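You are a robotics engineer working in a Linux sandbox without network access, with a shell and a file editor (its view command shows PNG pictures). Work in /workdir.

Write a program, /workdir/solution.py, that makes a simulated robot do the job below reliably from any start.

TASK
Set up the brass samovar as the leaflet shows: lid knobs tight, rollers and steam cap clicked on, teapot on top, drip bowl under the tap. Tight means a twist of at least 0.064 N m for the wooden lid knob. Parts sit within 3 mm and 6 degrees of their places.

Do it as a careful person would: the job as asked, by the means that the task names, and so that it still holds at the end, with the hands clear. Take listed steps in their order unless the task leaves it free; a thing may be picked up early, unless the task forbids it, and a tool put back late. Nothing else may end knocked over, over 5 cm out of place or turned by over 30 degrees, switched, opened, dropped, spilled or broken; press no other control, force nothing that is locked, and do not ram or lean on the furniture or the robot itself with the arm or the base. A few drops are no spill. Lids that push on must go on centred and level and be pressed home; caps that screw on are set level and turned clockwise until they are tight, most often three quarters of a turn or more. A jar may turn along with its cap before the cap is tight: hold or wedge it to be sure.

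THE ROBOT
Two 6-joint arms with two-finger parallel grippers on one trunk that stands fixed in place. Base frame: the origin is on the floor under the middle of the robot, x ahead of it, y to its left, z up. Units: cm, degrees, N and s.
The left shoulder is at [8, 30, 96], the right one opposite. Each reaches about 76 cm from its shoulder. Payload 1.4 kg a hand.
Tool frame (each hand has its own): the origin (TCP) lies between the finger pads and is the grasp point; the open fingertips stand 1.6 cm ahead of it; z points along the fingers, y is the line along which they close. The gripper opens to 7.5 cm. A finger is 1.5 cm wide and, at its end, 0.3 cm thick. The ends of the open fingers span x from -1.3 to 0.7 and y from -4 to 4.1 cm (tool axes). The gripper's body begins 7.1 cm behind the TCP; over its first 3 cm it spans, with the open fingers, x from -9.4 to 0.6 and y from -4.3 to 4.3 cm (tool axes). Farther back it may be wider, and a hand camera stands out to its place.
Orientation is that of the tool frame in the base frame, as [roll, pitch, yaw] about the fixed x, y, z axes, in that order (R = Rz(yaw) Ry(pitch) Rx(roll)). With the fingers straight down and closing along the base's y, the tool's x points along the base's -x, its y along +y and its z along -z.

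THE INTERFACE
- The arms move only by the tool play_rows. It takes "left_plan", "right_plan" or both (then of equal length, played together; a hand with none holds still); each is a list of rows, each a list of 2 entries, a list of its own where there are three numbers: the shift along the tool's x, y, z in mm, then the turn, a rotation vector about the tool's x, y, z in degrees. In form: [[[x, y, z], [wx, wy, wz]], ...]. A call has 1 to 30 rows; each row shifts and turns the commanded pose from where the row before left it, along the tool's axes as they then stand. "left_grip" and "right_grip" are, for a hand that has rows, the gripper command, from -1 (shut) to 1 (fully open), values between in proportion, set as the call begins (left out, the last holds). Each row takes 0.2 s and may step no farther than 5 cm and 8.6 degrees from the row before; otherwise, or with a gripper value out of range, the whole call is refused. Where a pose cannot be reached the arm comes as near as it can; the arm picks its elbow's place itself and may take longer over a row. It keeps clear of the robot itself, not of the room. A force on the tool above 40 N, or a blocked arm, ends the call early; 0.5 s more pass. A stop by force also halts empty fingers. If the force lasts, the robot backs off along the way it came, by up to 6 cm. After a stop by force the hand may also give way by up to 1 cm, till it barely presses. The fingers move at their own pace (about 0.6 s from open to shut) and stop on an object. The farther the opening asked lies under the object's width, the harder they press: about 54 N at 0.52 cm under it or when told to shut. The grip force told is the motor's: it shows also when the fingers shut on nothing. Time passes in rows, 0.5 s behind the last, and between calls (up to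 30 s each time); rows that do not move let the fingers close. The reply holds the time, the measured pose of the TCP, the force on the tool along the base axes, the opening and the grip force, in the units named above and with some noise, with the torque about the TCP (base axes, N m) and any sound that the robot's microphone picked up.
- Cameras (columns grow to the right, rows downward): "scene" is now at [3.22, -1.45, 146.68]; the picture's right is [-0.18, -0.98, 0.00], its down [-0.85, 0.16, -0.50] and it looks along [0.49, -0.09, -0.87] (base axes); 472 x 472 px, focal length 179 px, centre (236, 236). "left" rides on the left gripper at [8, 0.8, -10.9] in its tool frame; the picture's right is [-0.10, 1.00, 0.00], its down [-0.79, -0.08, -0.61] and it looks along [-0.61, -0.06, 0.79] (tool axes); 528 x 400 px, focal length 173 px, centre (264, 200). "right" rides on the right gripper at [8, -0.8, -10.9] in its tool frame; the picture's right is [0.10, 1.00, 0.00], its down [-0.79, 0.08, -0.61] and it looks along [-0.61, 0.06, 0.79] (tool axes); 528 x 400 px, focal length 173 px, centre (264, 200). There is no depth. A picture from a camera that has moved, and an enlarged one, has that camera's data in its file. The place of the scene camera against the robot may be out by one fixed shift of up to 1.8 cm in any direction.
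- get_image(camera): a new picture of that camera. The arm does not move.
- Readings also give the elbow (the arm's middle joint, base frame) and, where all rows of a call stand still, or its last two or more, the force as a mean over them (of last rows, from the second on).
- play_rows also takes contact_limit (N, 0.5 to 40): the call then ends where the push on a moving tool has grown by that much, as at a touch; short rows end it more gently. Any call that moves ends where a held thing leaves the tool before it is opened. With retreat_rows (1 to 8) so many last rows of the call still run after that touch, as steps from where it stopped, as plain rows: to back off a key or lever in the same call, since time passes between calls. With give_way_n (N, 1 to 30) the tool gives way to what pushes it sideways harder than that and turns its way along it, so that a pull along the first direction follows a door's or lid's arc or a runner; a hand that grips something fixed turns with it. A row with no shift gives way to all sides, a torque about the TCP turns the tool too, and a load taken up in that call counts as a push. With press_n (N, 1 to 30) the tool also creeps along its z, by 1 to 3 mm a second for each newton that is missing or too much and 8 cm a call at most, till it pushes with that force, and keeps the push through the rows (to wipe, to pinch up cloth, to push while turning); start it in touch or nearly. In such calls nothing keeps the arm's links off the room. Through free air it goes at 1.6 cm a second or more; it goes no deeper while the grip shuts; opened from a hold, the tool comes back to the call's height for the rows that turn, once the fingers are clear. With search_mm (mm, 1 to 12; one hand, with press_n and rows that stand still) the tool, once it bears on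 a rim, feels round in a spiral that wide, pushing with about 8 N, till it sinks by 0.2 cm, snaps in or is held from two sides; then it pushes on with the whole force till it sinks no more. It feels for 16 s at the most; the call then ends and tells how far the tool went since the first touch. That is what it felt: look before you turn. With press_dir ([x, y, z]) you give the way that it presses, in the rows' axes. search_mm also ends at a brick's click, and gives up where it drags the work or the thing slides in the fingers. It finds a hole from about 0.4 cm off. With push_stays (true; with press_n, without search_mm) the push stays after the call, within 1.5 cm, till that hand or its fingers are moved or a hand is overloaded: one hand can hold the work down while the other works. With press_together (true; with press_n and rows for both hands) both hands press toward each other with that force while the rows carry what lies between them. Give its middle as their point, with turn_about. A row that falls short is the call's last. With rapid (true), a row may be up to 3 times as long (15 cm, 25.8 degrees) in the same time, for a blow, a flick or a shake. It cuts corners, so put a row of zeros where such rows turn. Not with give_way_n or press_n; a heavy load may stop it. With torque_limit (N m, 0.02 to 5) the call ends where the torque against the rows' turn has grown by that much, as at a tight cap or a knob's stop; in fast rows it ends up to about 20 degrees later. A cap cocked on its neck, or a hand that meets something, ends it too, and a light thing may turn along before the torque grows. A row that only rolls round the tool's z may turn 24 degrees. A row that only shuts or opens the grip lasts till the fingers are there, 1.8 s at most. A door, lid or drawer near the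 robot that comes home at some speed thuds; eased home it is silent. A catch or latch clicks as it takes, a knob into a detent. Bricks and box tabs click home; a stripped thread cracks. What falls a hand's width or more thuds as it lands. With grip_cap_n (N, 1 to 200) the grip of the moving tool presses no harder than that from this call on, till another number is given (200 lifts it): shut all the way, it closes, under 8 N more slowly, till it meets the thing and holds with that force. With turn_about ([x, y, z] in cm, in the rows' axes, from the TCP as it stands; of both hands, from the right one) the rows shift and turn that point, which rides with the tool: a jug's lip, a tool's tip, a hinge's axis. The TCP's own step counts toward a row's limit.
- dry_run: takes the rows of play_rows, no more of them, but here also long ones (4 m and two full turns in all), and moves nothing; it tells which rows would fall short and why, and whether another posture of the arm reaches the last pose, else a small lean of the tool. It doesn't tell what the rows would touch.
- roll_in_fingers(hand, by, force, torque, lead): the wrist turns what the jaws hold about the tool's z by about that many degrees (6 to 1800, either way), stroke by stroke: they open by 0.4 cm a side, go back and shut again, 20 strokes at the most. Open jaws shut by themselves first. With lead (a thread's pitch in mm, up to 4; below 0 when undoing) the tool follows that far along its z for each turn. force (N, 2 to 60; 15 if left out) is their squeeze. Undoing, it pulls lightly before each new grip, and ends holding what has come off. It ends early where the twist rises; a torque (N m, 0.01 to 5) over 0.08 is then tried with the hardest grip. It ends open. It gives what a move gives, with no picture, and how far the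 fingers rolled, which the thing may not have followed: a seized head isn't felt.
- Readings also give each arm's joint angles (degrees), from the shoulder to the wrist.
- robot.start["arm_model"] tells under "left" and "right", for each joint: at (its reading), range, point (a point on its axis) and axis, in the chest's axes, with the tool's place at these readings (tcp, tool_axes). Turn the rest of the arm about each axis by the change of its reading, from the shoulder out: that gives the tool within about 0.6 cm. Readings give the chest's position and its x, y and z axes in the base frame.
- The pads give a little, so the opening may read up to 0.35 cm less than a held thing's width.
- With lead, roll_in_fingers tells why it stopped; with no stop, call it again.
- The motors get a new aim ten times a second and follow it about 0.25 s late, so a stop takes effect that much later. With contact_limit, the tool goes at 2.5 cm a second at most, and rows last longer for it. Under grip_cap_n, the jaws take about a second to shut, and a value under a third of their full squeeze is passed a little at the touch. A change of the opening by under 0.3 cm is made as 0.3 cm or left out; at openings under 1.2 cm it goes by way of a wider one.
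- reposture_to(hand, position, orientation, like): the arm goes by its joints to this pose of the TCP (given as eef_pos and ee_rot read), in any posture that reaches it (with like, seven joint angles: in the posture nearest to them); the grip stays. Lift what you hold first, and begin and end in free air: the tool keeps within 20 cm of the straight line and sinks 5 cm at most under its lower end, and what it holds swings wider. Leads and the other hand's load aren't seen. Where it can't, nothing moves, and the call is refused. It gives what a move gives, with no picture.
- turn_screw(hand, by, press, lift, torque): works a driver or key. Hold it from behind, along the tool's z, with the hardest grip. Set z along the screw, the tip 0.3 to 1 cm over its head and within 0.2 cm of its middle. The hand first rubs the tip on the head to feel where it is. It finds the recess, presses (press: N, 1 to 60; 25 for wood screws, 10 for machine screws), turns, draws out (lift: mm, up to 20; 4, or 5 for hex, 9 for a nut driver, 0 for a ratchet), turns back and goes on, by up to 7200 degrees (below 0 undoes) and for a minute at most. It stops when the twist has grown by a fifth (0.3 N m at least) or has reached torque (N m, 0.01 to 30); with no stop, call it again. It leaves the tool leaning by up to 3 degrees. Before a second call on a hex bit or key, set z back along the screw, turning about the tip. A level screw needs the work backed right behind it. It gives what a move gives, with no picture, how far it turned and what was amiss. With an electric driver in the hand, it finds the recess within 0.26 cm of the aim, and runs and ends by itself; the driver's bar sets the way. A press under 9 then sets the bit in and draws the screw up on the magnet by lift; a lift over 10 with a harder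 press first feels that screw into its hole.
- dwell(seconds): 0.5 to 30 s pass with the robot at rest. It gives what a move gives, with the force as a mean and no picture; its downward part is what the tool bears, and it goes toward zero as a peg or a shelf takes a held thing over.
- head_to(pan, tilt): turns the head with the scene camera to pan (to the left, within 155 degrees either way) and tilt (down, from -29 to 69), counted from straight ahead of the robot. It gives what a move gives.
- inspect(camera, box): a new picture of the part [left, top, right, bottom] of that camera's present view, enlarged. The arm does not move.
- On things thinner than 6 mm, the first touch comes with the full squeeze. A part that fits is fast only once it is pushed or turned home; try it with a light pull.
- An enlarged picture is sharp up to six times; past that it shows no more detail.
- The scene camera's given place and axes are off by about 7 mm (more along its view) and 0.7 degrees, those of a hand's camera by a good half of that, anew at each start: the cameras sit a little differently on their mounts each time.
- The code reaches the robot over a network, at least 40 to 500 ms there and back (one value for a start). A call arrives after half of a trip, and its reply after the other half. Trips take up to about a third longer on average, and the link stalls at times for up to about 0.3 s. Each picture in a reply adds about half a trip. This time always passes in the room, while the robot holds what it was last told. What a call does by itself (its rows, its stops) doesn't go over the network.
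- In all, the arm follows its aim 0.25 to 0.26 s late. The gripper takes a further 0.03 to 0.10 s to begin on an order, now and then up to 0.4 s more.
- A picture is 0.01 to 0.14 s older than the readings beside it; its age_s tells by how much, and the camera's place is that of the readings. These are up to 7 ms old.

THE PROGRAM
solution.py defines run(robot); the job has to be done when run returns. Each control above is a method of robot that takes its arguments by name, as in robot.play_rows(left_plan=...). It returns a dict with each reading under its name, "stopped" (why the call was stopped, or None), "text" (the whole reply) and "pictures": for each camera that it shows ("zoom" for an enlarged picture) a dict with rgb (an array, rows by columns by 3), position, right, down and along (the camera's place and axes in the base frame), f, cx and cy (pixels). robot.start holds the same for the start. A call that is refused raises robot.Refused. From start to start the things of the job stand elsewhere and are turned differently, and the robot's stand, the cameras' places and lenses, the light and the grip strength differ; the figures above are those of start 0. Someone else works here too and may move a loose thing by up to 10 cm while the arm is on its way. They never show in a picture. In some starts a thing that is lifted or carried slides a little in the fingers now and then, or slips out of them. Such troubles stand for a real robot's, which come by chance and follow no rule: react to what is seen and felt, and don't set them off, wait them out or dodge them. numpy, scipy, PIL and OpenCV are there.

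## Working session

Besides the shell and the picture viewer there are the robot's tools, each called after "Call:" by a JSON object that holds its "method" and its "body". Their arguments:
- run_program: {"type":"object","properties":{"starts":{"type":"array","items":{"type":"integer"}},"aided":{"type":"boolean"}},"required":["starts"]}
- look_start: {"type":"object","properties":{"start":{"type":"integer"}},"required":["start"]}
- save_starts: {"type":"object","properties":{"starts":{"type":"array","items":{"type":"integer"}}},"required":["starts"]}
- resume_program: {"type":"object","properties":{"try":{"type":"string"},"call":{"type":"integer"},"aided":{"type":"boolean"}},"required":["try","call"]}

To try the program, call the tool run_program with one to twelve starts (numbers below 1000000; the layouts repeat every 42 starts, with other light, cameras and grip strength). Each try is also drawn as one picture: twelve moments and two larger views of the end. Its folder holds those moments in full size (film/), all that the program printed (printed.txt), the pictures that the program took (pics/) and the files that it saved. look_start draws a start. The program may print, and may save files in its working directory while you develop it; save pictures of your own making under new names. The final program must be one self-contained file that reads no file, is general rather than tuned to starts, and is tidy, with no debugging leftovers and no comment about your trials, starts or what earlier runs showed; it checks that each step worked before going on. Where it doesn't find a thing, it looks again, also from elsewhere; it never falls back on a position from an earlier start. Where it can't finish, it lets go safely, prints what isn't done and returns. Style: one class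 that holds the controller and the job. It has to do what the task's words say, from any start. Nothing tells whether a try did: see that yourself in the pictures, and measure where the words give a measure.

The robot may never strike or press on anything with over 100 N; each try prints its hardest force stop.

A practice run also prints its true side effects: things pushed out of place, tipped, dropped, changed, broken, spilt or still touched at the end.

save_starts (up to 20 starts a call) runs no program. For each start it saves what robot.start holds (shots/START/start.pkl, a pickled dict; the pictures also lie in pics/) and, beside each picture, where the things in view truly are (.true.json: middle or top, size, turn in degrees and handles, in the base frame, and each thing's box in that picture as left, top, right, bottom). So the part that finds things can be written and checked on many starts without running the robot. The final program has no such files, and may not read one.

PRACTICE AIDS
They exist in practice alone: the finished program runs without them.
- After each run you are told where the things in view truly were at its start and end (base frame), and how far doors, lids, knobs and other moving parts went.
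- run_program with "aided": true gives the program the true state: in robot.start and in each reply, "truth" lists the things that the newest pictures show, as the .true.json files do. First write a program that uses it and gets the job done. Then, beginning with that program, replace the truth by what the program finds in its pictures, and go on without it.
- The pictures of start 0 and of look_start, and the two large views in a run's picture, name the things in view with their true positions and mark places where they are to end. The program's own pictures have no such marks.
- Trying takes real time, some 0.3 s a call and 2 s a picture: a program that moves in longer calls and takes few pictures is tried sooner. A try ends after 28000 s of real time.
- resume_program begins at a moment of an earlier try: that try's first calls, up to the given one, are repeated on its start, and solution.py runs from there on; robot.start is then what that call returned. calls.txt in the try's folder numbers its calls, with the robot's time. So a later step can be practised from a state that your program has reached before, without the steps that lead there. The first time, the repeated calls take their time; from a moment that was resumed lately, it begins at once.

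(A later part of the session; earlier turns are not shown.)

```bash
cd /workdir && cat dev.py; cat solution.py
```

```text
"""dev harness: logs calls, pictures and checkpoints; loaded by solution.py while developing"""
import sys;sys.path.insert(0,'/workdir')
from dv import *
import dv,traceback,io
class Spy:
    def __init__(s,robot,n=0): s.r=robot;s.n=n;s.start=robot.start;s.Refused=robot.Refused;s.truth=None
    def __getattr__(s,k):
        f=getattr(s.r,k)
        def g(**kw):
            s.n+=1;r=f(**kw);s.last=r
            if 'truth' in r: s.truth=r['truth']
            return r
        return g
class Pk(pickle.Pickler):
    def persistent_id(s,o):
        for k in ('SAMOVAR','CUTTING_BOARD','GREEN_BOARD','TABLE','LEAFLET','PALM','FOREARM','WRIST'):
            if o is getattr(dv,k):return k
        if isinstance(o,Kind):return f'KINDS[{KINDS.index(o)}]'
        if isinstance(o,Seat):return f'SEATS[{SEATS.index(o)}]'
        if isinstance(o,Grip):return [f'KINDS[{i}].grips[{k.grips.index(o)}]' for i,k in enumerate(KINDS) if o in k.grips][0]
        if isinstance(o,Shape):return ([f'KINDS[{i}].shape' for i,k in enumerate(KINDS) if k.shape is o]+[f'FINGERS[{i}]' for i in(0,1) if FINGERS[i] is o])[0]
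class Un(pickle.Unpickler):
    def persistent_load(s,k): return eval(k,vars(dv))
def dump(o,f): Pk(open(f,'wb')).dump(o)
def load(f): return Un(open(f,'rb')).load()
class DevJob(SamovarJob):
    loud=False
    def __init__(s,robot):
        super().__init__(Spy(robot));s.log=[];s.notes=[]
    def play(s,arm,commands,opening=None,**o):
        r0=arm.readings.copy()
        try: super().play(arm,commands,opening,**o)
        finally:
            r=s.reply;h=arm.name
            s.log.append(dict(n=s.robot.n,h=h,r0=r0,r=arm.readings.copy(),c=arm.command.copy(),push=norm(arm.push),bias=arm.bias.copy(),held=arm.held and arm.held.kind.name,F=r[h+'_contact_force'],M=r[h+'_torque'],t=r['time_s'],w=arm.width,raw=np.delete(r[h+'_joint angles'],2),chest=r['chest position']))
    def state(s): return {k:v for k,v in s.__dict__.items() if k not in('robot','log','scene','reply','lastobs','only','limit','ntr')}
    def checkpoint(s,tag):
        s.take(s.robot.dwell(seconds=0.5));dump((s.state(),s.robot.start),f'ck_{s.robot.n:04d}.pk');print(f'CK {s.robot.n} {tag} t={s.reply["time_s"]:.0f} cpu={time.process_time():.0f}')
    def restore(s,d,n):
        st,start=load(f'/workdir/runs/{d}/ck_{n:04d}.pk');s.__dict__.update(st);[setattr(a,'push',0*Z) for a in s.arms];s.take(s.robot.start);s.robot.start=start;s.robot.n=n
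    def show(s,pics,tag):
        if not pics: return
        ims=[overlay(p,min(1.2,640/p.size[0]),f'{s.robot.n} {tag}',p.camera is not s.head) for p in pics]
        sheet(ims,3,f'v{s.robot.n:04d}_{tag}.jpg')
    def done(s): pickle.dump(s.log,open('log.pk','wb'))
    def sight(s,arm,part):
        T=part.middle
        p=super().sight(arm,part);s.show([p],'sight');print(f'  {s.robot.n} sight {p.score(part):.2f} moved',part.middle-T,s.tr(part)[-22:]) if s.loud or norm(part.middle-T)>.25 else 0;return p
    def check_hold(s,arm):
        T=arm.held.T.copy();v=super().check_hold(arm);s.show([v],'hold');r=rotvec(arm.held.T@inv(T));(s.loud or v.support(arm.held)[0]<.35 or norm(r)>5) and print(f'  {s.robot.n} hold {v.support(arm.held)[0]:.2f} w{arm.width}',apply(arm.held.T,arm.grasp.middle)-Z*arm.grasp.depth,r.round(1));return v
    def watch(s,arm,seat):
        o=s.seat_offset(arm.held,seat);P=super().watch(arm,seat);s.show(P,'watch')
        s.loud and dump((s.state(),[pack(q) for q in P]),f'w_{s.robot.n:04d}.pk')
        (s.loud or norm(s.seat_offset(arm.held,seat)-o)>.25 or min(p.support(arm.held)[0] for p in P)<.25) and print(f'  {s.robot.n} watch',[round(p.support(arm.held)[0],2) for p in P],s.seat_offset(arm.held,seat),'d',round(norm(s.seat_offset(arm.held,seat)-o),2),'tilt',s.misfit(arm.held,seat)[2].round(1),s.tr(arm.held)[-22:]);return P
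    def tr(s,part):
        T=s.robot.truth
        if not T:return ''
        T=T['things'] if isinstance(T,dict) else T
        S=[t for t in T if 'charcoal' in t['name']];c=[t for t in T if NAMES.get(t['name']) is part.kind]
        if S:s.S=upright(S[0]['centre'],S[0]['yaw']+90)@pose((3.4,0,-10.3))
        if not c or not hasattr(s,'S'):return ''
        m=apply(inv(s.samovar.T),part.middle);t=min(c,key=lambda t:norm(apply(inv(s.S),t['centre'])-m))
        return f"true {apply(inv(s.S),t['centre'])} y{t['yaw']:.0f} t{t['tilt']} err {(m-apply(inv(s.S),t['centre'])).round(1)}"
    def feel(s,arm,seat,tag=''):
        r=s.reply;print(f'  {s.robot.n} {tag}',s.seat_offset(arm.held,seat),'tilt',s.misfit(arm.held,seat)[2].round(1))
    def take(s,r):
        if r.get('heard'):print(f'  {s.robot.n} HEARD',r['heard'],[round(norm(a.push),1) for a in s.arms])
        super().take(r)
    def pick(s,arm,part,hold,tool):
        g=part.kind.grips[hold];print(f'  {s.robot.n} pick',part.kind.name,arm.name,'tilt',round(angle_between(tool[:3,2],-Z)),'grip',g.width,g.depth,'at',part.middle.round(),'t',round(angle_between(part.T[:3,2],Z)));return super().pick(arm,part,hold,tool)
    def put_down(s,arm,stop=None):
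        p=arm.held;super().put_down(arm,stop);print(f'  {s.robot.n} put down','planned' if stop is not None else 'easy',p.middle.round(1),'t',round(angle_between(p.T[:3,2],Z)))
    def examine(s,part):
        try: P=super().examine(part);s.show(P,'examine');return P
        except Failed: print(f'  {s.robot.n} examine failed at',part.middle.round(1));raise
    def enter(s,arm,seat,rim,stray):
        ok=super().enter(arm,seat,rim,stray);(s.loud or not ok) and s.feel(arm,seat,f'enter {rim} {ok}');return ok
    def bed(s,arm,seat):
        ok=super().bed(arm,seat);s.feel(arm,seat,f'bed {ok}');return ok
    def turn_home(s,part):
        a=s.misturn(part);super().turn_home(part);print(f'  {s.robot.n} turned home {part.kind.name} from {a:.1f}')
    def sits(s,part,slack):
        ok=super().sits(part,slack);P=s.lastobs;seat=part.seat;s.show(P,'sits');print(f'  {s.robot.n} sits {part.kind.name} {ok}',[round(p.support(part)[0],2) for p in P],s.seat_offset(part,seat),f'tilt {s.misfit(part,seat)[2]:.1f} turn {s.misturn(part):.1f}',s.tr(part));return ok
    def observe(s,P,*a,**k):
        s.lastobs=P;return super().observe(P,*a,**k)
    def track_samovar(s):
        T=s.samovar.T;super().track_samovar();d=twist(inv(T)@s.samovar.T)[[0,1,5]]
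        if norm(d*[1,1,.1])>.12 or s.loud: s.tr(s.parts[0]);print(f'  {s.robot.n} samovar moved',d,'err',twist(inv(s.S)@s.samovar.T)[[0,1,5]] if hasattr(s,'S') else '')
    def holds_fast(s,arm):
        r=super().holds_fast(arm);print(f'  {s.robot.n} pull {r}');return r
    def present(s,arm,seat):
        super().present(arm,seat);print(f'  {s.robot.n} present',seat.name,arm.name,'tilt',round(angle_between(arm.hand.T[:3,2],-Z)),'in hand',apply(arm.held.T,arm.grasp.middle)-Z*arm.grasp.depth)
    def lid_turn(s,lid):
        r=super().lid_turn(lid);abs(r)>5 and print(f'  {s.robot.n} lid turn {r:.1f}',s.tr(lid));return r
    def twirl(s,arm,knob,tools,firm):
        step,drag=super().twirl(arm,knob,tools,firm);firm and print(f'  {s.robot.n} stroke {5*step} turned {knob.turned} drag {drag:.2f}');return step,drag
    def tighten(s,knob):
        s.sc=knob;s.drags=[]
        try: super().tighten(knob)
        finally:
            s.sc=None;print(f'  {s.robot.n} tighten turned {knob.turned} fast {knob.fast}');open('screw.txt','a').write('\n'.join(s.drags)+'\n')
    sc=None
    def drive(s,arm,*a,**k):
        r=super().drive(arm,*a,**k)
        if s.sc and s.sc.seat:
            d=apply(arm.hand.T,Z*TURNING.depth)-s.goal(s.sc.seat)[:3,3]
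            s.drags.append(f"{s.robot.n} w{arm.width:.2f} {d} az{heading(arm.hand.T[:3,2]):4.0f} Mz {s.reply[arm.name+'_torque'][2]} T{s.sc.turned} "+s.tr(s.sc)[:32]+str(getattr(s,'S',np.eye(4))[:2,3]))
        return r
    def do_step(s,seat):
        super().do_step(seat);s.checkpoint(seat.name)
    def begin(s):
        super().begin();s.loosely()
    def loosely(s):
        print(f'  {s.robot.n} loose:',' '.join(f'{p.kind.name.split()[-1]}({p.middle[0]:.0f},{p.middle[1]:.0f},t{angle_between(p.T[:3,2],Z):.0f})' for p in s.parts if not p.parent))
    def recover(s,seat):
        s.show([s.picture(None,s.samovar.middle,35)],'trouble');n=len(s.parts);super().recover(seat);n<12 and s.loosely()
    only=None;limit=12;ntr=0
    def open_seats(s):
        s.ntr>s.limit and s.__dict__.setdefault('said',0)==0 and (print('LIMIT'),setattr(s,'said',1))
        return [] if s.ntr>s.limit else [x for x in super().open_seats() if s.only is None or SEATS.index(x) in s.only]
    def report(s,t):
        s.ntr+=1;print(f'Trouble {s.robot.n}: {t}.')
        if not isinstance(t,Failed): print(''.join(traceback.format_exc().splitlines(True)[-12:]).replace('^','').replace('~',''));s.ntr+=4
    def true(s,name):
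        T=s.robot.truth;T=T['things'] if isinstance(T,dict) else T
        return [(t['centre'],t['yaw'],t['tilt'],*[(k,t[k]) for k in t if k not in('name','centre','yaw','tilt','size','box','foot_top_z')]) for t in T if name in t['name'] and t['centre'][2]>85]
def start_no(): return int(os.getcwd().split('start')[-1])
def full(robot,how=None,**kw):
    """whole job, log to log.txt, short summary printed"""
    import contextlib
    J=DevJob(robot);J.__dict__.update(kw);t0=time.time()
    with open('log.txt','w',buffering=1) as f,contextlib.redirect_stdout(f):
        try: (how or (lambda J:J.run()))(J)
        except Exception: print('EXC',''.join(traceback.format_exc().splitlines(True)[-12:]).replace('^','').replace('~',''))
    J.done();L=open('log.txt').read().splitlines()
    print(f'calls {J.robot.n} t {J.reply["time_s"]:.0f} real {time.time()-t0:.0f} troubles',sum(l.startswith('Trouble') for l in L),'|','STOPPED AT DEV LIMIT' if J.ntr>J.limit else [l for l in L if l.strip()][-1][:150])
def pack(q): return (dict(rgb=q.rgb,f=q.f,cx=q.centre[0]+.5,cy=q.centre[1]+.5,cast=q.cast),q.camera,q.things,q.screens)
def unpack(t): return Picture(*t)
def true_parts(J,T=None):
    """the true parts in the program's frame: kind, middle, yaw, tilt"""
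    T=T or J.robot.truth;T=T['things'] if isinstance(T,dict) else T
    S=[t for t in T if 'charcoal' in t['name']][0];M=J.samovar.T@inv(upright(S['centre'],S['yaw']+90)@pose((3.4,0,-10.3)))
    return [(NAMES[t['name']],apply(M,t['centre']),t['yaw'],t['tilt']) for t in T if t['name'] in NAMES and isinstance(NAMES[t['name']],Kind)]
import sys;sys.path.insert(0,'/workdir')
from dev import *
def run(robot):
    full(robot,limit=14)
```

```bash
cd /workdir && awk '$1+0>1090 || /^(CK|Trouble)/' runs/041_start1/log.txt | cut -c1-200 | tail -n +10 | head -150
```

```text
CK 773 ring lid t=1683 cpu=175
CK 835 steam cap t=1802 cpu=188
CK 839 tap key t=1806 cpu=189
CK 847 ring lid t=1815 cpu=192
CK 895 flue cap t=1911 cpu=204
CK 966 crown t=2048 cpu=217
CK 974 ring lid t=2057 cpu=220
  1093 watch [0.63, 0.39] [ 0.1  -0.21  0.16] d 0.36 tilt 2.3 3 err [ 0.   0.  -0.2]
  1093 bed False [ 0.1  -0.21  0.16] tilt 2.3
  1096 watch [0.57, 0.4] [-0.28  0.3   0.93] d 0.43 tilt 3.1 1 err [ 0.   0.1 -0.3]
  1103 watch [0.51, 0.44] [-0.1  -0.29  1.29] d 0.28 tilt 1.6 4 err [-0.1  0.1 -0.4]
  1114 enter 0.7 False [0.33 0.22 0.32] tilt 0.5
  1140 watch [0.61, 0.38] [ 0.2  -0.12  0.17] d 0.27 tilt 1.8 3 err [ 0.   0.1 -0.2]
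  1140 bed False [ 0.2  -0.12  0.17] tilt 1.8
  1143 watch [0.58, 0.44] [0.   0.21 1.3 ] d 0.37 tilt 3.5 1 err [-0.   0.2 -0.3]
  1165 enter 0.7 False [1.58 0.88 0.52] tilt 2.8
  1181 watch [0.6, 0.39] [ 0.21 -0.14  0.22] d 0.29 tilt 2.0 3 err [-0.   0.1 -0.2]
  1181 bed False [ 0.21 -0.14  0.22] tilt 2.0
Trouble 1181: the teapot does not go in.
  1199 present teapot right tilt 63 in hand [ 0.25  0.01 -0.13]
  1223 watch [0.62, 0.36] [ 0.22 -0.16  0.28] d 0.45 tilt 3.1 3 err [-0.2  0.1 -0.1]
  1223 bed False [ 0.22 -0.16  0.28] tilt 3.1
  1228 watch [0.59, 0.43] [-0.05  0.36  1.02] d 0.5 tilt 3.7 0 err [-0.1  0.3 -0.3]
  1248 enter 0.7 False [0.54 0.1  0.26] tilt 0.9
  1271 watch [0.64, 0.43] [ 0.27 -0.57  0.26] d 0.46 tilt 5.5 5 err [-0.1 -0.  -0.1]
  1271 bed False [ 0.27 -0.57  0.26] tilt 5.5
  1274 watch [0.58, 0.41] [-0.24  0.53  0.91] d 0.51 tilt 4.3 1 err [-0.1  0.2 -0.3]
  1290 watch [0.64, 0.4] [-0.01 -0.77  0.32] d 0.46 tilt 5.7 5 err [-0.1  0.1 -0.1]
  1290 bed False [-0.01 -0.77  0.32] tilt 5.7
  1294 watch [0.58, 0.44] [-0.12  0.5   1.4 ] d 0.3 tilt 4.1 0 err [-0.1  0.3 -0.2]
  1327 bed False [-0.29 -0.24  0.44] tilt 1.4
  1350 bed False [-0.16 -0.56  0.35] tilt 4.2
  1354 watch [0.58, 0.42] [-0.09  0.23  1.14] d 0.36 tilt 2.5 1 err [-0.1  0.2 -0.3]
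  1368 enter 0.7 False [0.68 0.11 0.32] tilt 0.9
  1385 watch [0.66, 0.39] [ 0.21 -0.24  0.24] d 0.44 tilt 3.8 4 err [-0.1  0.1 -0.1]
  1385 bed False [ 0.21 -0.24  0.24] tilt 3.8
Trouble 1385: the teapot does not go in.
  1403 present teapot right tilt 62 in hand [ 0.23 -0.   -0.04]
  1419 watch [0.62, 0.38] [ 0.08 -0.16  0.11] d 0.4 tilt 3.4 4 err [-0.1  0.1 -0.1]
  1419 bed False [ 0.08 -0.16  0.11] tilt 3.4
  1422 watch [0.59, 0.41] [-0.15  0.44  0.99] d 0.53 tilt 3.9 0 err [-0.1  0.2 -0.3]
  1426 watch [0.54, 0.44] [-0.06 -0.22  1.35] d 0.29 tilt 1.5 4 err [-0.1  0.2 -0.3]
  1438 watch [0.63, 0.4] [ 0.1  -0.14  0.04] d 0.4 tilt 2.1 2 err [-0.2  0.1 -0.2]
  1438 bed False [ 0.1  -0.14  0.04] tilt 2.1
  1443 watch [0.58, 0.4] [-0.34  0.21  0.66] d 0.56 tilt 2.8 1 err [-0.1  0.2 -0.3]
  1461 enter 0.7 False [ 0.27 -0.07  0.29] tilt 2.4
  1480 enter 0.7 False [0.55 0.12 0.26] tilt 0.6
  1501 watch [0.61, 0.42] [ 0.11 -0.31  0.16] d 0.4 tilt 3.7 3 err [-0.1  0.  -0.1]
  1501 bed False [ 0.11 -0.31  0.16] tilt 3.7
  1504 watch [0.59, 0.41] [-0.14  0.31  0.8 ] d 0.53 tilt 3.5 0 err [-0.1  0.2 -0.4]
  1520 watch [0.59, 0.4] [ 0.07 -0.11  0.03] d 0.28 tilt 1.4 3 err [-0.   0.2 -0.3]
  1520 bed True [ 0.07 -0.11  0.03] tilt 1.4
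  1527 sits teapot False [0.61, 0.51, 0.5] [ 0.29 -0.09 -0.05] tilt 1.3 turn -1.8 true [ 0.29 -0.26 26.5 ] y-88 t0 err [ 0.   0.2 -0.1]
  1533 samovar moved [-0.14  0.02  0.01] err [-0.67  0.86  0.18]
  1535 sits teapot False [0.57, 0.65] [ 0.34 -0.16 -0.15] tilt 0.3 turn -2.6 true [ 0.29 -0.26 26.5 ] y-88 t0 err [ 0.1  0.1 -0.2]
Trouble 1535: the teapot does not sit right.
  1547 pick teapot right tilt 45 grip 5.1 1.1 at [ 55. -12. 101.] t 1
  1565 present teapot right tilt 45 in hand [ 0.12 -0.01  0.08]
  1579 bed True [-0.08 -0.11 -0.  ] tilt 0.9
  1586 sits teapot True [0.58, 0.56, 0.6] [-0.14 -0.1  -0.08] tilt 1.0 turn -0.1 true [-0.01 -0.24 26.5 ] y-86 t0 err [-0.2  0.2 -0.1]
CK 1587 teapot t=3138 cpu=302
  1594 pick teapot lid right tilt 45 grip 1.42 1.1 at [ 35. -14.  75.] t 2
  1614 present teapot lid right tilt 45 in hand [-0.06  0.    0.21]
  1623 enter 0.6 False [0.73 0.2  0.58] tilt 0.4
  1638 bed True [ 0.06  0.03 -0.  ] tilt 0.7
  1645 sits teapot lid True [0.73, 0.6, 0.57] [ 0.15 -0.06 -0.07] tilt 0.8 turn 0.0 true [ 0.1  -0.14 30.5 ] y-86 t0 err [ 0.1 -0.  -0. ]
CK 1646 teapot lid t=3258 cpu=314
  1650 sits teapot True [0.47, 0.48, 0.51] [ 0.17 -0.03 -0.03] tilt 1.0 turn -0.2 true [ 0.09 -0.24 26.5 ] y-86 t0 err [ 0.   0.2 -0. ]
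CK 1651 teapot t=3263 cpu=315
  1658 pick drip bowl right tilt 37 grip 5.8 1.1 at [ 57. -43.  77.] t 0
  1670 hold 0.69 w5.61 [0.14 0.04 0.03] [-3.8 -3.5 -2.9]
  1680 watch [0.73, 0.54] [-4.33  2.92  1.51] d 0.26 tilt 5.3 5 err [-0.  -0.  -0.1]
  1681 present drip bowl right tilt 36 in hand [ 0.16  0.04 -0.23]
  1700 bed True [-0.    0.08  0.04] tilt 0.9
  1707 sits drip bowl True [0.69, 0.75, 0.0] [ 0.03 -0.   -0.05] tilt 0.8 turn 0.0 true [-12.92   0.06   1.5 ] y-104 t0 err [ 0.  -0.1 -0.1]
CK 1708 drip bowl t=3395 cpu=330
  1709 samovar moved [-0.32  0.09 -0.04] err [-1.34  0.95  0.26]
  1711 sits tap key False [0.38, 0.41] [ 0.85 -0.04 -0.51] tilt 7.0 turn 0.0 true [-9.72 -0.06 10.6 ] y95 t0 err [ 0.4 -0.2 -0.5]
  1719 sits tap key False [0.44, 0.0] [ 0.69 -0.05 -0.01] tilt 1.3 turn -0.0 true [-9.72 -0.06 10.6 ] y95 t0 err [ 0.7 -0.   0. ]
Trouble 1719: the tap key does not sit right.
  1730 pick tap key right tilt 44 grip 3.66 0.4 at [ 45. -13.  85.] t 1
  1747 watch [0.15, 0.4] [ 0.05 -0.06  3.37] d 0.14 tilt 2.0 0 err [ 0.7 -0.2 -0.1]
  1747 present tap key right tilt 43 in hand [-0.1  -0.    0.21]
  1750 watch [0.19, 0.42] [0.12 0.01 2.66] d 0.23 tilt 0.2 2 err [ 1.  -0.1 -0.1]
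  1753 watch [0.18, 0.43] [0.12 0.11 2.65] d 0.08 tilt 1.2 3 t2 err [ 1. -0.  0.]
  1756 watch [0.24, 0.44] [0.13 0.04 2.71] d 0.06 tilt 1.0 2 err [ 1.  -0.1  0.1]
  1761 enter 2.1 False [0.92 0.27 1.91] tilt 1.0
  1764 watch [0.22, 0.5] [-0.36 -0.07  2.49] d 0.21 tilt 1.7 1 err [ 0.8 -0.   0. ]
  1769 watch [0.21, 0.42] [0.48 0.21 2.81] d 0.23 tilt 0.3 2 err [ 1.  -0.1 -0. ]
  1772 watch [0.24, 0.41] [0.1  0.09 2.57] d 0.05 tilt 1.9 1 err [ 1.  -0.1 -0.1]
  1775 enter 2.1 False [0.84 0.19 1.85] tilt 1.5
  1778 watch [0.2, 0.42] [0.25 0.11 2.78] d 0.08 tilt 1.2 3 err [ 1.1 -0.   0. ]
  1784 watch [0.22, 0.39] [0.2  0.23 2.75] d 0.1 tilt 1.6 3 err [ 1.1 -0.1  0. ]
  1787 enter 2.1 False [1.   0.47 1.88] tilt 1.2
  1790 watch [0.58, 0.51] [-0.83 -0.12  2.78] d 0.86 tilt 4.1 3 err [-0.   0.1  0.1]
  1795 watch [0.54, 0.46] [0.02 0.18 2.58] d 0.26 tilt 1.1 0 err [-0.   0.1  0.1]
  1805 bed True [ 0.01 -0.11  0.01] tilt 1.9
  1812 sits tap key True [0.57, 0.4, 0.41] [ 0.04 -0.03  0.02] tilt 0.6 turn -4.1 true [-9.82 -0.05 10.6 ] y91 t0 err [0.1 0.  0.1]
  1820 sits tap key False [0.45, 0.27] [ 0.43 -0.24  0.38] tilt 0.9 turn -5.3 true [-9.82 -0.05 10.6 ] y91 t0 err [ 0.4 -0.2  0.4]
Trouble 1820: the tap key does not sit right.
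  1832 pick tap key right tilt 38 grip 3.66 0.4 at [ 44. -13.  85.] t 1
  1835 sight 0.46 moved [ 0.08  0.15 -0.24] 0 err [ 0.6 -0.1  0.2]
  1849 watch [0.2, 0.47] [ 0.17 -0.1   3.59] d 0.17 tilt 0.2 1 err [ 0.8 -0.1 -0.1]
  1849 present tap key right tilt 37 in hand [-0.15 -0.    0.13]
  1852 watch [0.15, 0.45] [-0.   -0.1   2.81] d 0.11 tilt 0.7 1 err [ 0.8 -0.2 -0. ]
  1856 watch [0.16, 0.42] [0.24 0.12 2.95] d 0.03 tilt 1.2 1 err [ 0.8 -0.2  0. ]
  1860 watch [0.21, 0.4] [0.41 0.09 2.89] d 0.2 tilt 0.2 1 err [ 1.  -0.2 -0.1]
  1864 enter 2.1 False [0.47 0.05 1.77] tilt 1.7
  1867 watch [0.19, 0.36] [-0.01  0.08  2.55] d 0.12 tilt 3.3 1 err [ 1.2 -0.1 -0.2]
  1872 watch [0.24, 0.35] [0.08 0.04 2.52] d 0.18 tilt 9.1 4 err [ 1.5 -0.2 -0.4]
  1876 watch [0.3, 0.39] [-0.02  0.26  3.05] d 0.29 tilt 1.2  t14 err [1.3 0.1 0. ]
  1881 enter 2.1 False [ 0.73 -0.08  1.05] tilt 0.2
  1884 watch [0.53, 0.43] [-0.7   0.05  2.74] d 0.65 tilt 12.0  t13 err [0.1 0.  0.1]
  1902 bed True [ 0.02 -0.01  0.01] tilt 0.3
  1909 sits tap key True [0.58, 0.44, 0.43] [ 0.09 -0.01  0.11] tilt 0.3 turn -3.3 true [-9.82 -0.05 10.6 ] y91 t0 err [0.1 0.  0.2]
  1917 sits tap key False [0.37, 0.7] [-0.29  0.09  0.39] tilt 4.0 turn 5.0 true [-9.82 -0.05 10.6 ] y91 t0 err [-0.1  0.1  0.4]
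Trouble 1917: the tap key does not sit right.
  1929 pick tap key right tilt 54 grip 3.66 0.4 at [ 44. -13.  85.] t 2
  1932 sight 0.40 moved [ 0.1   0.14 -0.29] 0 err [ 0.6 -0.1  0.2]
  1946 watch [0.18, 0.5] [0.06 0.06 3.43] d 0.1 tilt 0.9 1 err [ 0.7 -0.1  0.1]
  1946 present tap key right tilt 50 in hand [-0.05 -0.02 -0.15]
  1949 watch [0.3, 0.47] [0.01 0.23 2.53] d 0.27 tilt 1.5 7 t1 err [ 1.  0. -0.]
  1960 enter 2.1 False [0.79 0.08 1.24] tilt 1.7
  1964 watch [0.45, 0.4] [-0.83  0.02  2.82] d 0.87 tilt 1.8 1 err [-0.1  0.   0.1]
  1967 watch [0.61, 0.39] [0.08 0.48 2.77] d 0.41 tilt 0.4 0 err [-0.   0.1  0.1]
  1977 bed True [-0.09 -0.1   0.03] tilt 3.1
  1984 sits tap key True [0.53, 0.38, 0.0] [-0.07 -0.15  0.03] tilt 3.1 turn 3.6 true [-9.82 -0.05 10.6 ] y109 t0 err [0.  0.  0.1]
  1992 sits tap key True [0.46, 0.0] [ 0.28 -0.18  0.24] tilt 0.6 turn 15.7 true [-9.82 -0.05 10.6 ] y109 t0 err [ 0.3 -0.1  0.3]
  2005 turned home tap key from 15.7
  2008 sits tap key True [0.65, 0.53] [-0.01  0.07  0.04] tilt 1.6 turn 0.5 true [-9.71  0.04 10.6 ] y94 t0 err [-0.1 -0.   0.1]
CK 2009 tap key t=3959 cpu=387
  2012 sits teapot True [0.37, 0.63] [ 0.03 -0.15 -0.12] tilt 2.1 turn 1.7 true [ 0.09 -0.24 26.5 ] y-86 t0 err [-0.   0.1 -0.1]
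CK 2013 teapot t=3963 cpu=388
  2021 sits teapot lid True [0.31, 0.57] [ 0.15 -0.02 -0.04] tilt 0.8 turn 0.0 true [ 0.1  -0.14 30.5 ] y-86 t0 err [ 0.2 -0.  -0.1]
CK 2022 teapot lid t=3987 cpu=389
```

```bash
cd /workdir && grep -h "samovar moved" runs/041_start1/log.txt | cut -c1-120; ls runs/041_start1 | grep -v -E "^(v|ck)" ; cat src/j_look.py
```

```text
  377 samovar moved [-0.12  0.19  1.83] err [-0.55  0.9  -0.51]
  575 samovar moved [ 0.23  0.1  -2.27] err [-0.63  0.85  0.28]
  1533 samovar moved [-0.14  0.02  0.01] err [-0.67  0.86  0.18]
  1709 samovar moved [-0.32  0.09 -0.04] err [-1.34  0.95  0.26]
calls.txt
film
film.png
log.pk
log.txt
pics
printed.txt
screw.txt
solution.py

    # ------------------------------------------------------------ looking with the hands

    def picture(self, arm, focus=None, radius=0.0):
        """A new picture from a hand's camera, or the head's if there is no arm; enlarged if there is a focus."""
        name, camera = (arm.name, arm.camera) if arm else ('scene', self.head)
        if focus is None:
            data = self.robot.get_image(camera=name)['pictures'][name]
        else:
            lens = Picture(self.robot.start['pictures'][name], camera)
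            pixel, depth = lens.project(focus)
            half = np.clip(radius * lens.f / depth / lens.size[1], 1 / 12, 1 / 2) * lens.size
            pixel = np.clip(pixel, half, lens.size - half)
            data = self.enlarged(name, np.r_[pixel - half, pixel + half])
        screens = [self.leaflet] + [frame for each in self.arms for frame in (each.hand, *each.fingers)]
        screens += [limb for each in self.arms if each is not arm for limb in each.limbs]
        picture = Picture(data, camera, self.fixtures[:4] + self.parts, screens)
        picture.cast = self.casts.get(camera, picture.cast)
        return picture

    def watchers(self, focus):
        """The arms whose cameras are near a place and face it."""
        spots = [apply(inv(arm.camera.world), focus) for arm in self.arms]
        return [arm for arm, spot in zip(self.arms, spots)
                if norm(spot) < 40 and (abs(spot[:2]) < spot[2] * np.array([1.3, 1])).all()]

    def views(self, focus, radius, count=3):
        """Enlarged pictures from the hands that face a place, and from the head if they are fewer than the count."""
        return [self.picture(arm, focus, radius) for arm in [*self.watchers(focus), None][:count]]

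    def calibrate(self, arm):
        """Finds the hand's camera against its own fingers, and then the hand against the table."""
        pictures = []
        for opening, position, lean in ((3.0, (28, 28, 106), 8), (7.5, (30, 16, 102), 22)):
            R = turn(Z * -15 * arm.side) @ turn(Y * (180 - lean))
            self.travel(arm, pose(np.multiply(position, [1, arm.side, 1]), R), opening, 4)
            pictures.append(self.picture(arm, apply(arm.hand.T, -Z), 4.5))
            pictures[-1].things = [Frame(finger.T, finger.shape, arm.hand) for finger in arm.fingers]
            pictures[-1].screens = []
        given, doubt = arm.camera.T, [0.45, 0.45, 0.45, 0.4, 0.4, 0.4]
        search(pictures, arm.camera, doubt, (0.3, 0.15, 0.08), 1500)
        fit(pictures, {arm.camera: doubt}, (0.1, 0.06, 0.04), {arm.camera: given})
        if np.mean([picture.support(finger)[0] for picture in pictures for finger in picture.things]) < 0.45:
            raise Failed(f'the {arm.name} camera does not show its fingers')
        self.casts[arm.camera] = self.colour_cast(self.register(arm, (1.2, 0.7, 0.4, 0.2)))

    def track_samovar(self):
        """Finds by the head how far the samovar has slid, which it does easily."""
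        picture, start = self.picture(None, self.samovar.middle, 15), self.samovar.T
        picture.things, picture.screens = [self.samovar], picture.screens + self.parts
        if picture.support(self.samovar)[1] < 250:
            return
        for spread in (1, 4):
            doubt = spread * np.array([0.4, 0.4, 0, 0, 0, 1.5])
            search([picture], self.samovar, doubt, (0.3 * spread, 0.3, 0.15), 600 * spread)
            fit([picture], {self.samovar: 0.7 * doubt}, (0.15, 0.1, 0.06), {self.samovar: start})
            if picture.support(self.samovar)[0] > 0.35:
                return
            self.samovar.T = start
        raise Failed('the samovar is not where it was')

    def register(self, arm, slacks=(0.4, 0.2)):
        """Learns where the hand truly is from its whole picture, and returns that."""
        picture = self.picture(arm)
        picture.screens += self.parts + [self.table]
        picture.things = self.fixtures[:3]
        doubt = arm.hand_doubt()
        search([picture], arm.hand, doubt, slacks, 1000 * len(slacks))
        picture.things = self.fixtures[:4]
        if len(slacks) > 2:
            snap([picture], self.table, grid_moves(self.table.T, (14, 0, 0, 0, 0, 0), (0.2, 1, 1, 1, 1, 1)), 0.3)
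        fitted = fit([picture], {arm.hand: doubt, self.table: [0.2, 0.1, 0, 0, 0, 0.1]}, (0.3, 0.15, 0.08),
                     {arm.hand: arm.expected})
        arm.learn(fitted[arm.hand])
        return picture

    def viewpoint(self, arm, probes, rises, distances, avoid=None, posture=None):
        """A clear pose of the tool whose camera sees the probes, from higher and farther if need be; or None.

        It looks across the direction to avoid, and leaves the other arm room to get to the posture.
        """
        n, focus, tree = 2000, probes.mean(0), self.obstacles()
        for more in range(3):
            rise = RANDOM.uniform(rises[0], min(rises[1] + 15 * more, 85), n)
            far = RANDOM.uniform(distances[0], distances[1] + 4 * more, n)
            azimuth = heading(focus - arm.shoulder) + RANDOM.uniform(-100, 100, n)
            sight = joint(focus, 2, azimuth) @ joint((0, 0, 0), 1, rise) @ pose(R=np.c_[Y, Z, X])
            cameras = sight @ joint((0, 0, 0), 2, RANDOM.uniform(-25, 25, n)) @ joint((0, 0, 0), 0, -RANDOM.uniform(16, 34, n))
            cameras[:, :3, 3] -= far[:, None] * sight[:, :3, 2]
            tools = cameras @ inv(arm.camera.T)
            q = arm.reach(tools)
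            costs = far / 25 + norm(q - arm.q, axis=1) / 400
            if avoid is not None:
                costs += 2 * np.sin(np.radians(azimuth - heading(avoid) + 90)) ** 2
            good = np.flatnonzero(arm.room(q) > 6)
            good = good[np.argsort(costs[good])]
            if len(good):
                good = good[np.minimum(self.path_clearance(arm, q[good], tree), self.apart(arm, q[good], posture)) > 1.9][:50]
            if len(good) > 4:
                break
        if not len(good):
            return None
        other = self.other(arm)
        screens = [self.samovar, self.leaflet, other.hand, *other.fingers, *other.limbs]
        screens += [part for part in self.parts if part.seat or norm(part.middle - focus) > 1]
        for k in good:
            costs[k] += 3 * hidden_by(screens, cameras[k, :3, 3], probes).mean()
        return tools[good[costs[good].argmin()]]

    def observe(self, pictures, free, slacks=(0.2, 0.1, 0.05), priors=None):
        """Fits the free things and the hands whose cameras took the pictures, and lets the arms learn from it."""
        arms = [arm for arm in self.arms if any(picture.camera is arm.camera for picture in pictures)]
        free = {**free, **{arm.hand: arm.hand_doubt() for arm in arms}}
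        if any(picture.camera is self.head for picture in pictures):
            free[self.head] = [0.02, 0.02, 0.02, 0.05, 0.05, 0.02]
        fitted = fit(pictures, free, slacks, priors)
        for arm in arms:
            arm.learn(fitted[arm.hand])
        return fitted

    def recognise(self, pictures, part):
        """Tries every way in which the part may rest near its place, keeps the best, and returns its score."""
        kind, middle = part.kind, part.middle
        spots = middle + 0.2 * (np.stack(np.mgrid[:15, :15, :1], -1).reshape(-1, 3) - [7, 7, 0])
        spots[:, 2] = self.floor(spots)
        views = [picture.cut(middle, kind.shape.reach + 2, [part], 2) for picture in pictures]
        starts = [part.T]
        for tilt in () if self.aloft(part) else self.rests(kind):
            found = []
            for yaw in kind.yaws(tilt, 360 if kind is LID else 15):
                part.T = shifted(kind.resting(tilt, yaw), spots.mean(0))
                found.append((snap(views, part, untwist(np.c_[spots - spots.mean(0), 0 * spots]), 0.12), part.T))
            starts += [T for _, T in sorted(found, key=first, reverse=True)[:3]]
        found = []
        for part.T in starts:
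            found.append((self.refine(pictures, part), part.T))
        score, part.T = max(found, key=first)
        return score

    def refute(self, part):
        self.forget(part)
        self.refuted.append(part)
        raise Failed(f'the {part.kind.name} is not where it seemed')

    def examine(self, part):
        """Takes a close look at a loose part from above."""
        arm = self.look_at(apply(part.T, part.shape.surface[::40]), (40, 60), (19, 25))
        pictures = [self.picture(each, part.middle, part.shape.reach + 2) for each in (arm, None)]
        if self.recognise(pictures, part) < 0.3:
            self.refute(part)
        part.examined = True
        return pictures

    def look_at(self, probes, rises, distances):
        """Takes a hand, the nearer if it can, to look at the probes, and returns its arm."""
        for arm in self.arms[::-1 if probes[:, 1].mean() < 0 else 1]:
            self.park(self.other(arm))
            tool = self.viewpoint(arm, probes, rises, distances)
            if tool is not None:
                self.travel(arm, tool, pace=4)
                self.register(arm)
                return arm
        raise Failed('no hand finds a place to look from')

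    def loose(self, kind):
        """The loose parts of a kind. If none is known, the hands look over the table for one."""
        x, y = self.samovar.T[:2, 3]
        for spot in ((x - 9, y - 28), (x - 9, y + 28), (x - 20, y), (x + 2, y - 15), (x + 2, y + 15), (30, -48), (30, 45), None):
            found = [part for part in self.parts if part.kind is kind and not part.seat]
            if found:
                return found
            self.fallen.add(kind)
            if spot:
                self.find_parts(self.mosaic(self.look_at(np.array([[*spot, TABLE_HEIGHT + 2]]), (45, 75), (24, 30))))
        self.refuted = []
        raise Missing(f'no {kind.name} is in sight')
```

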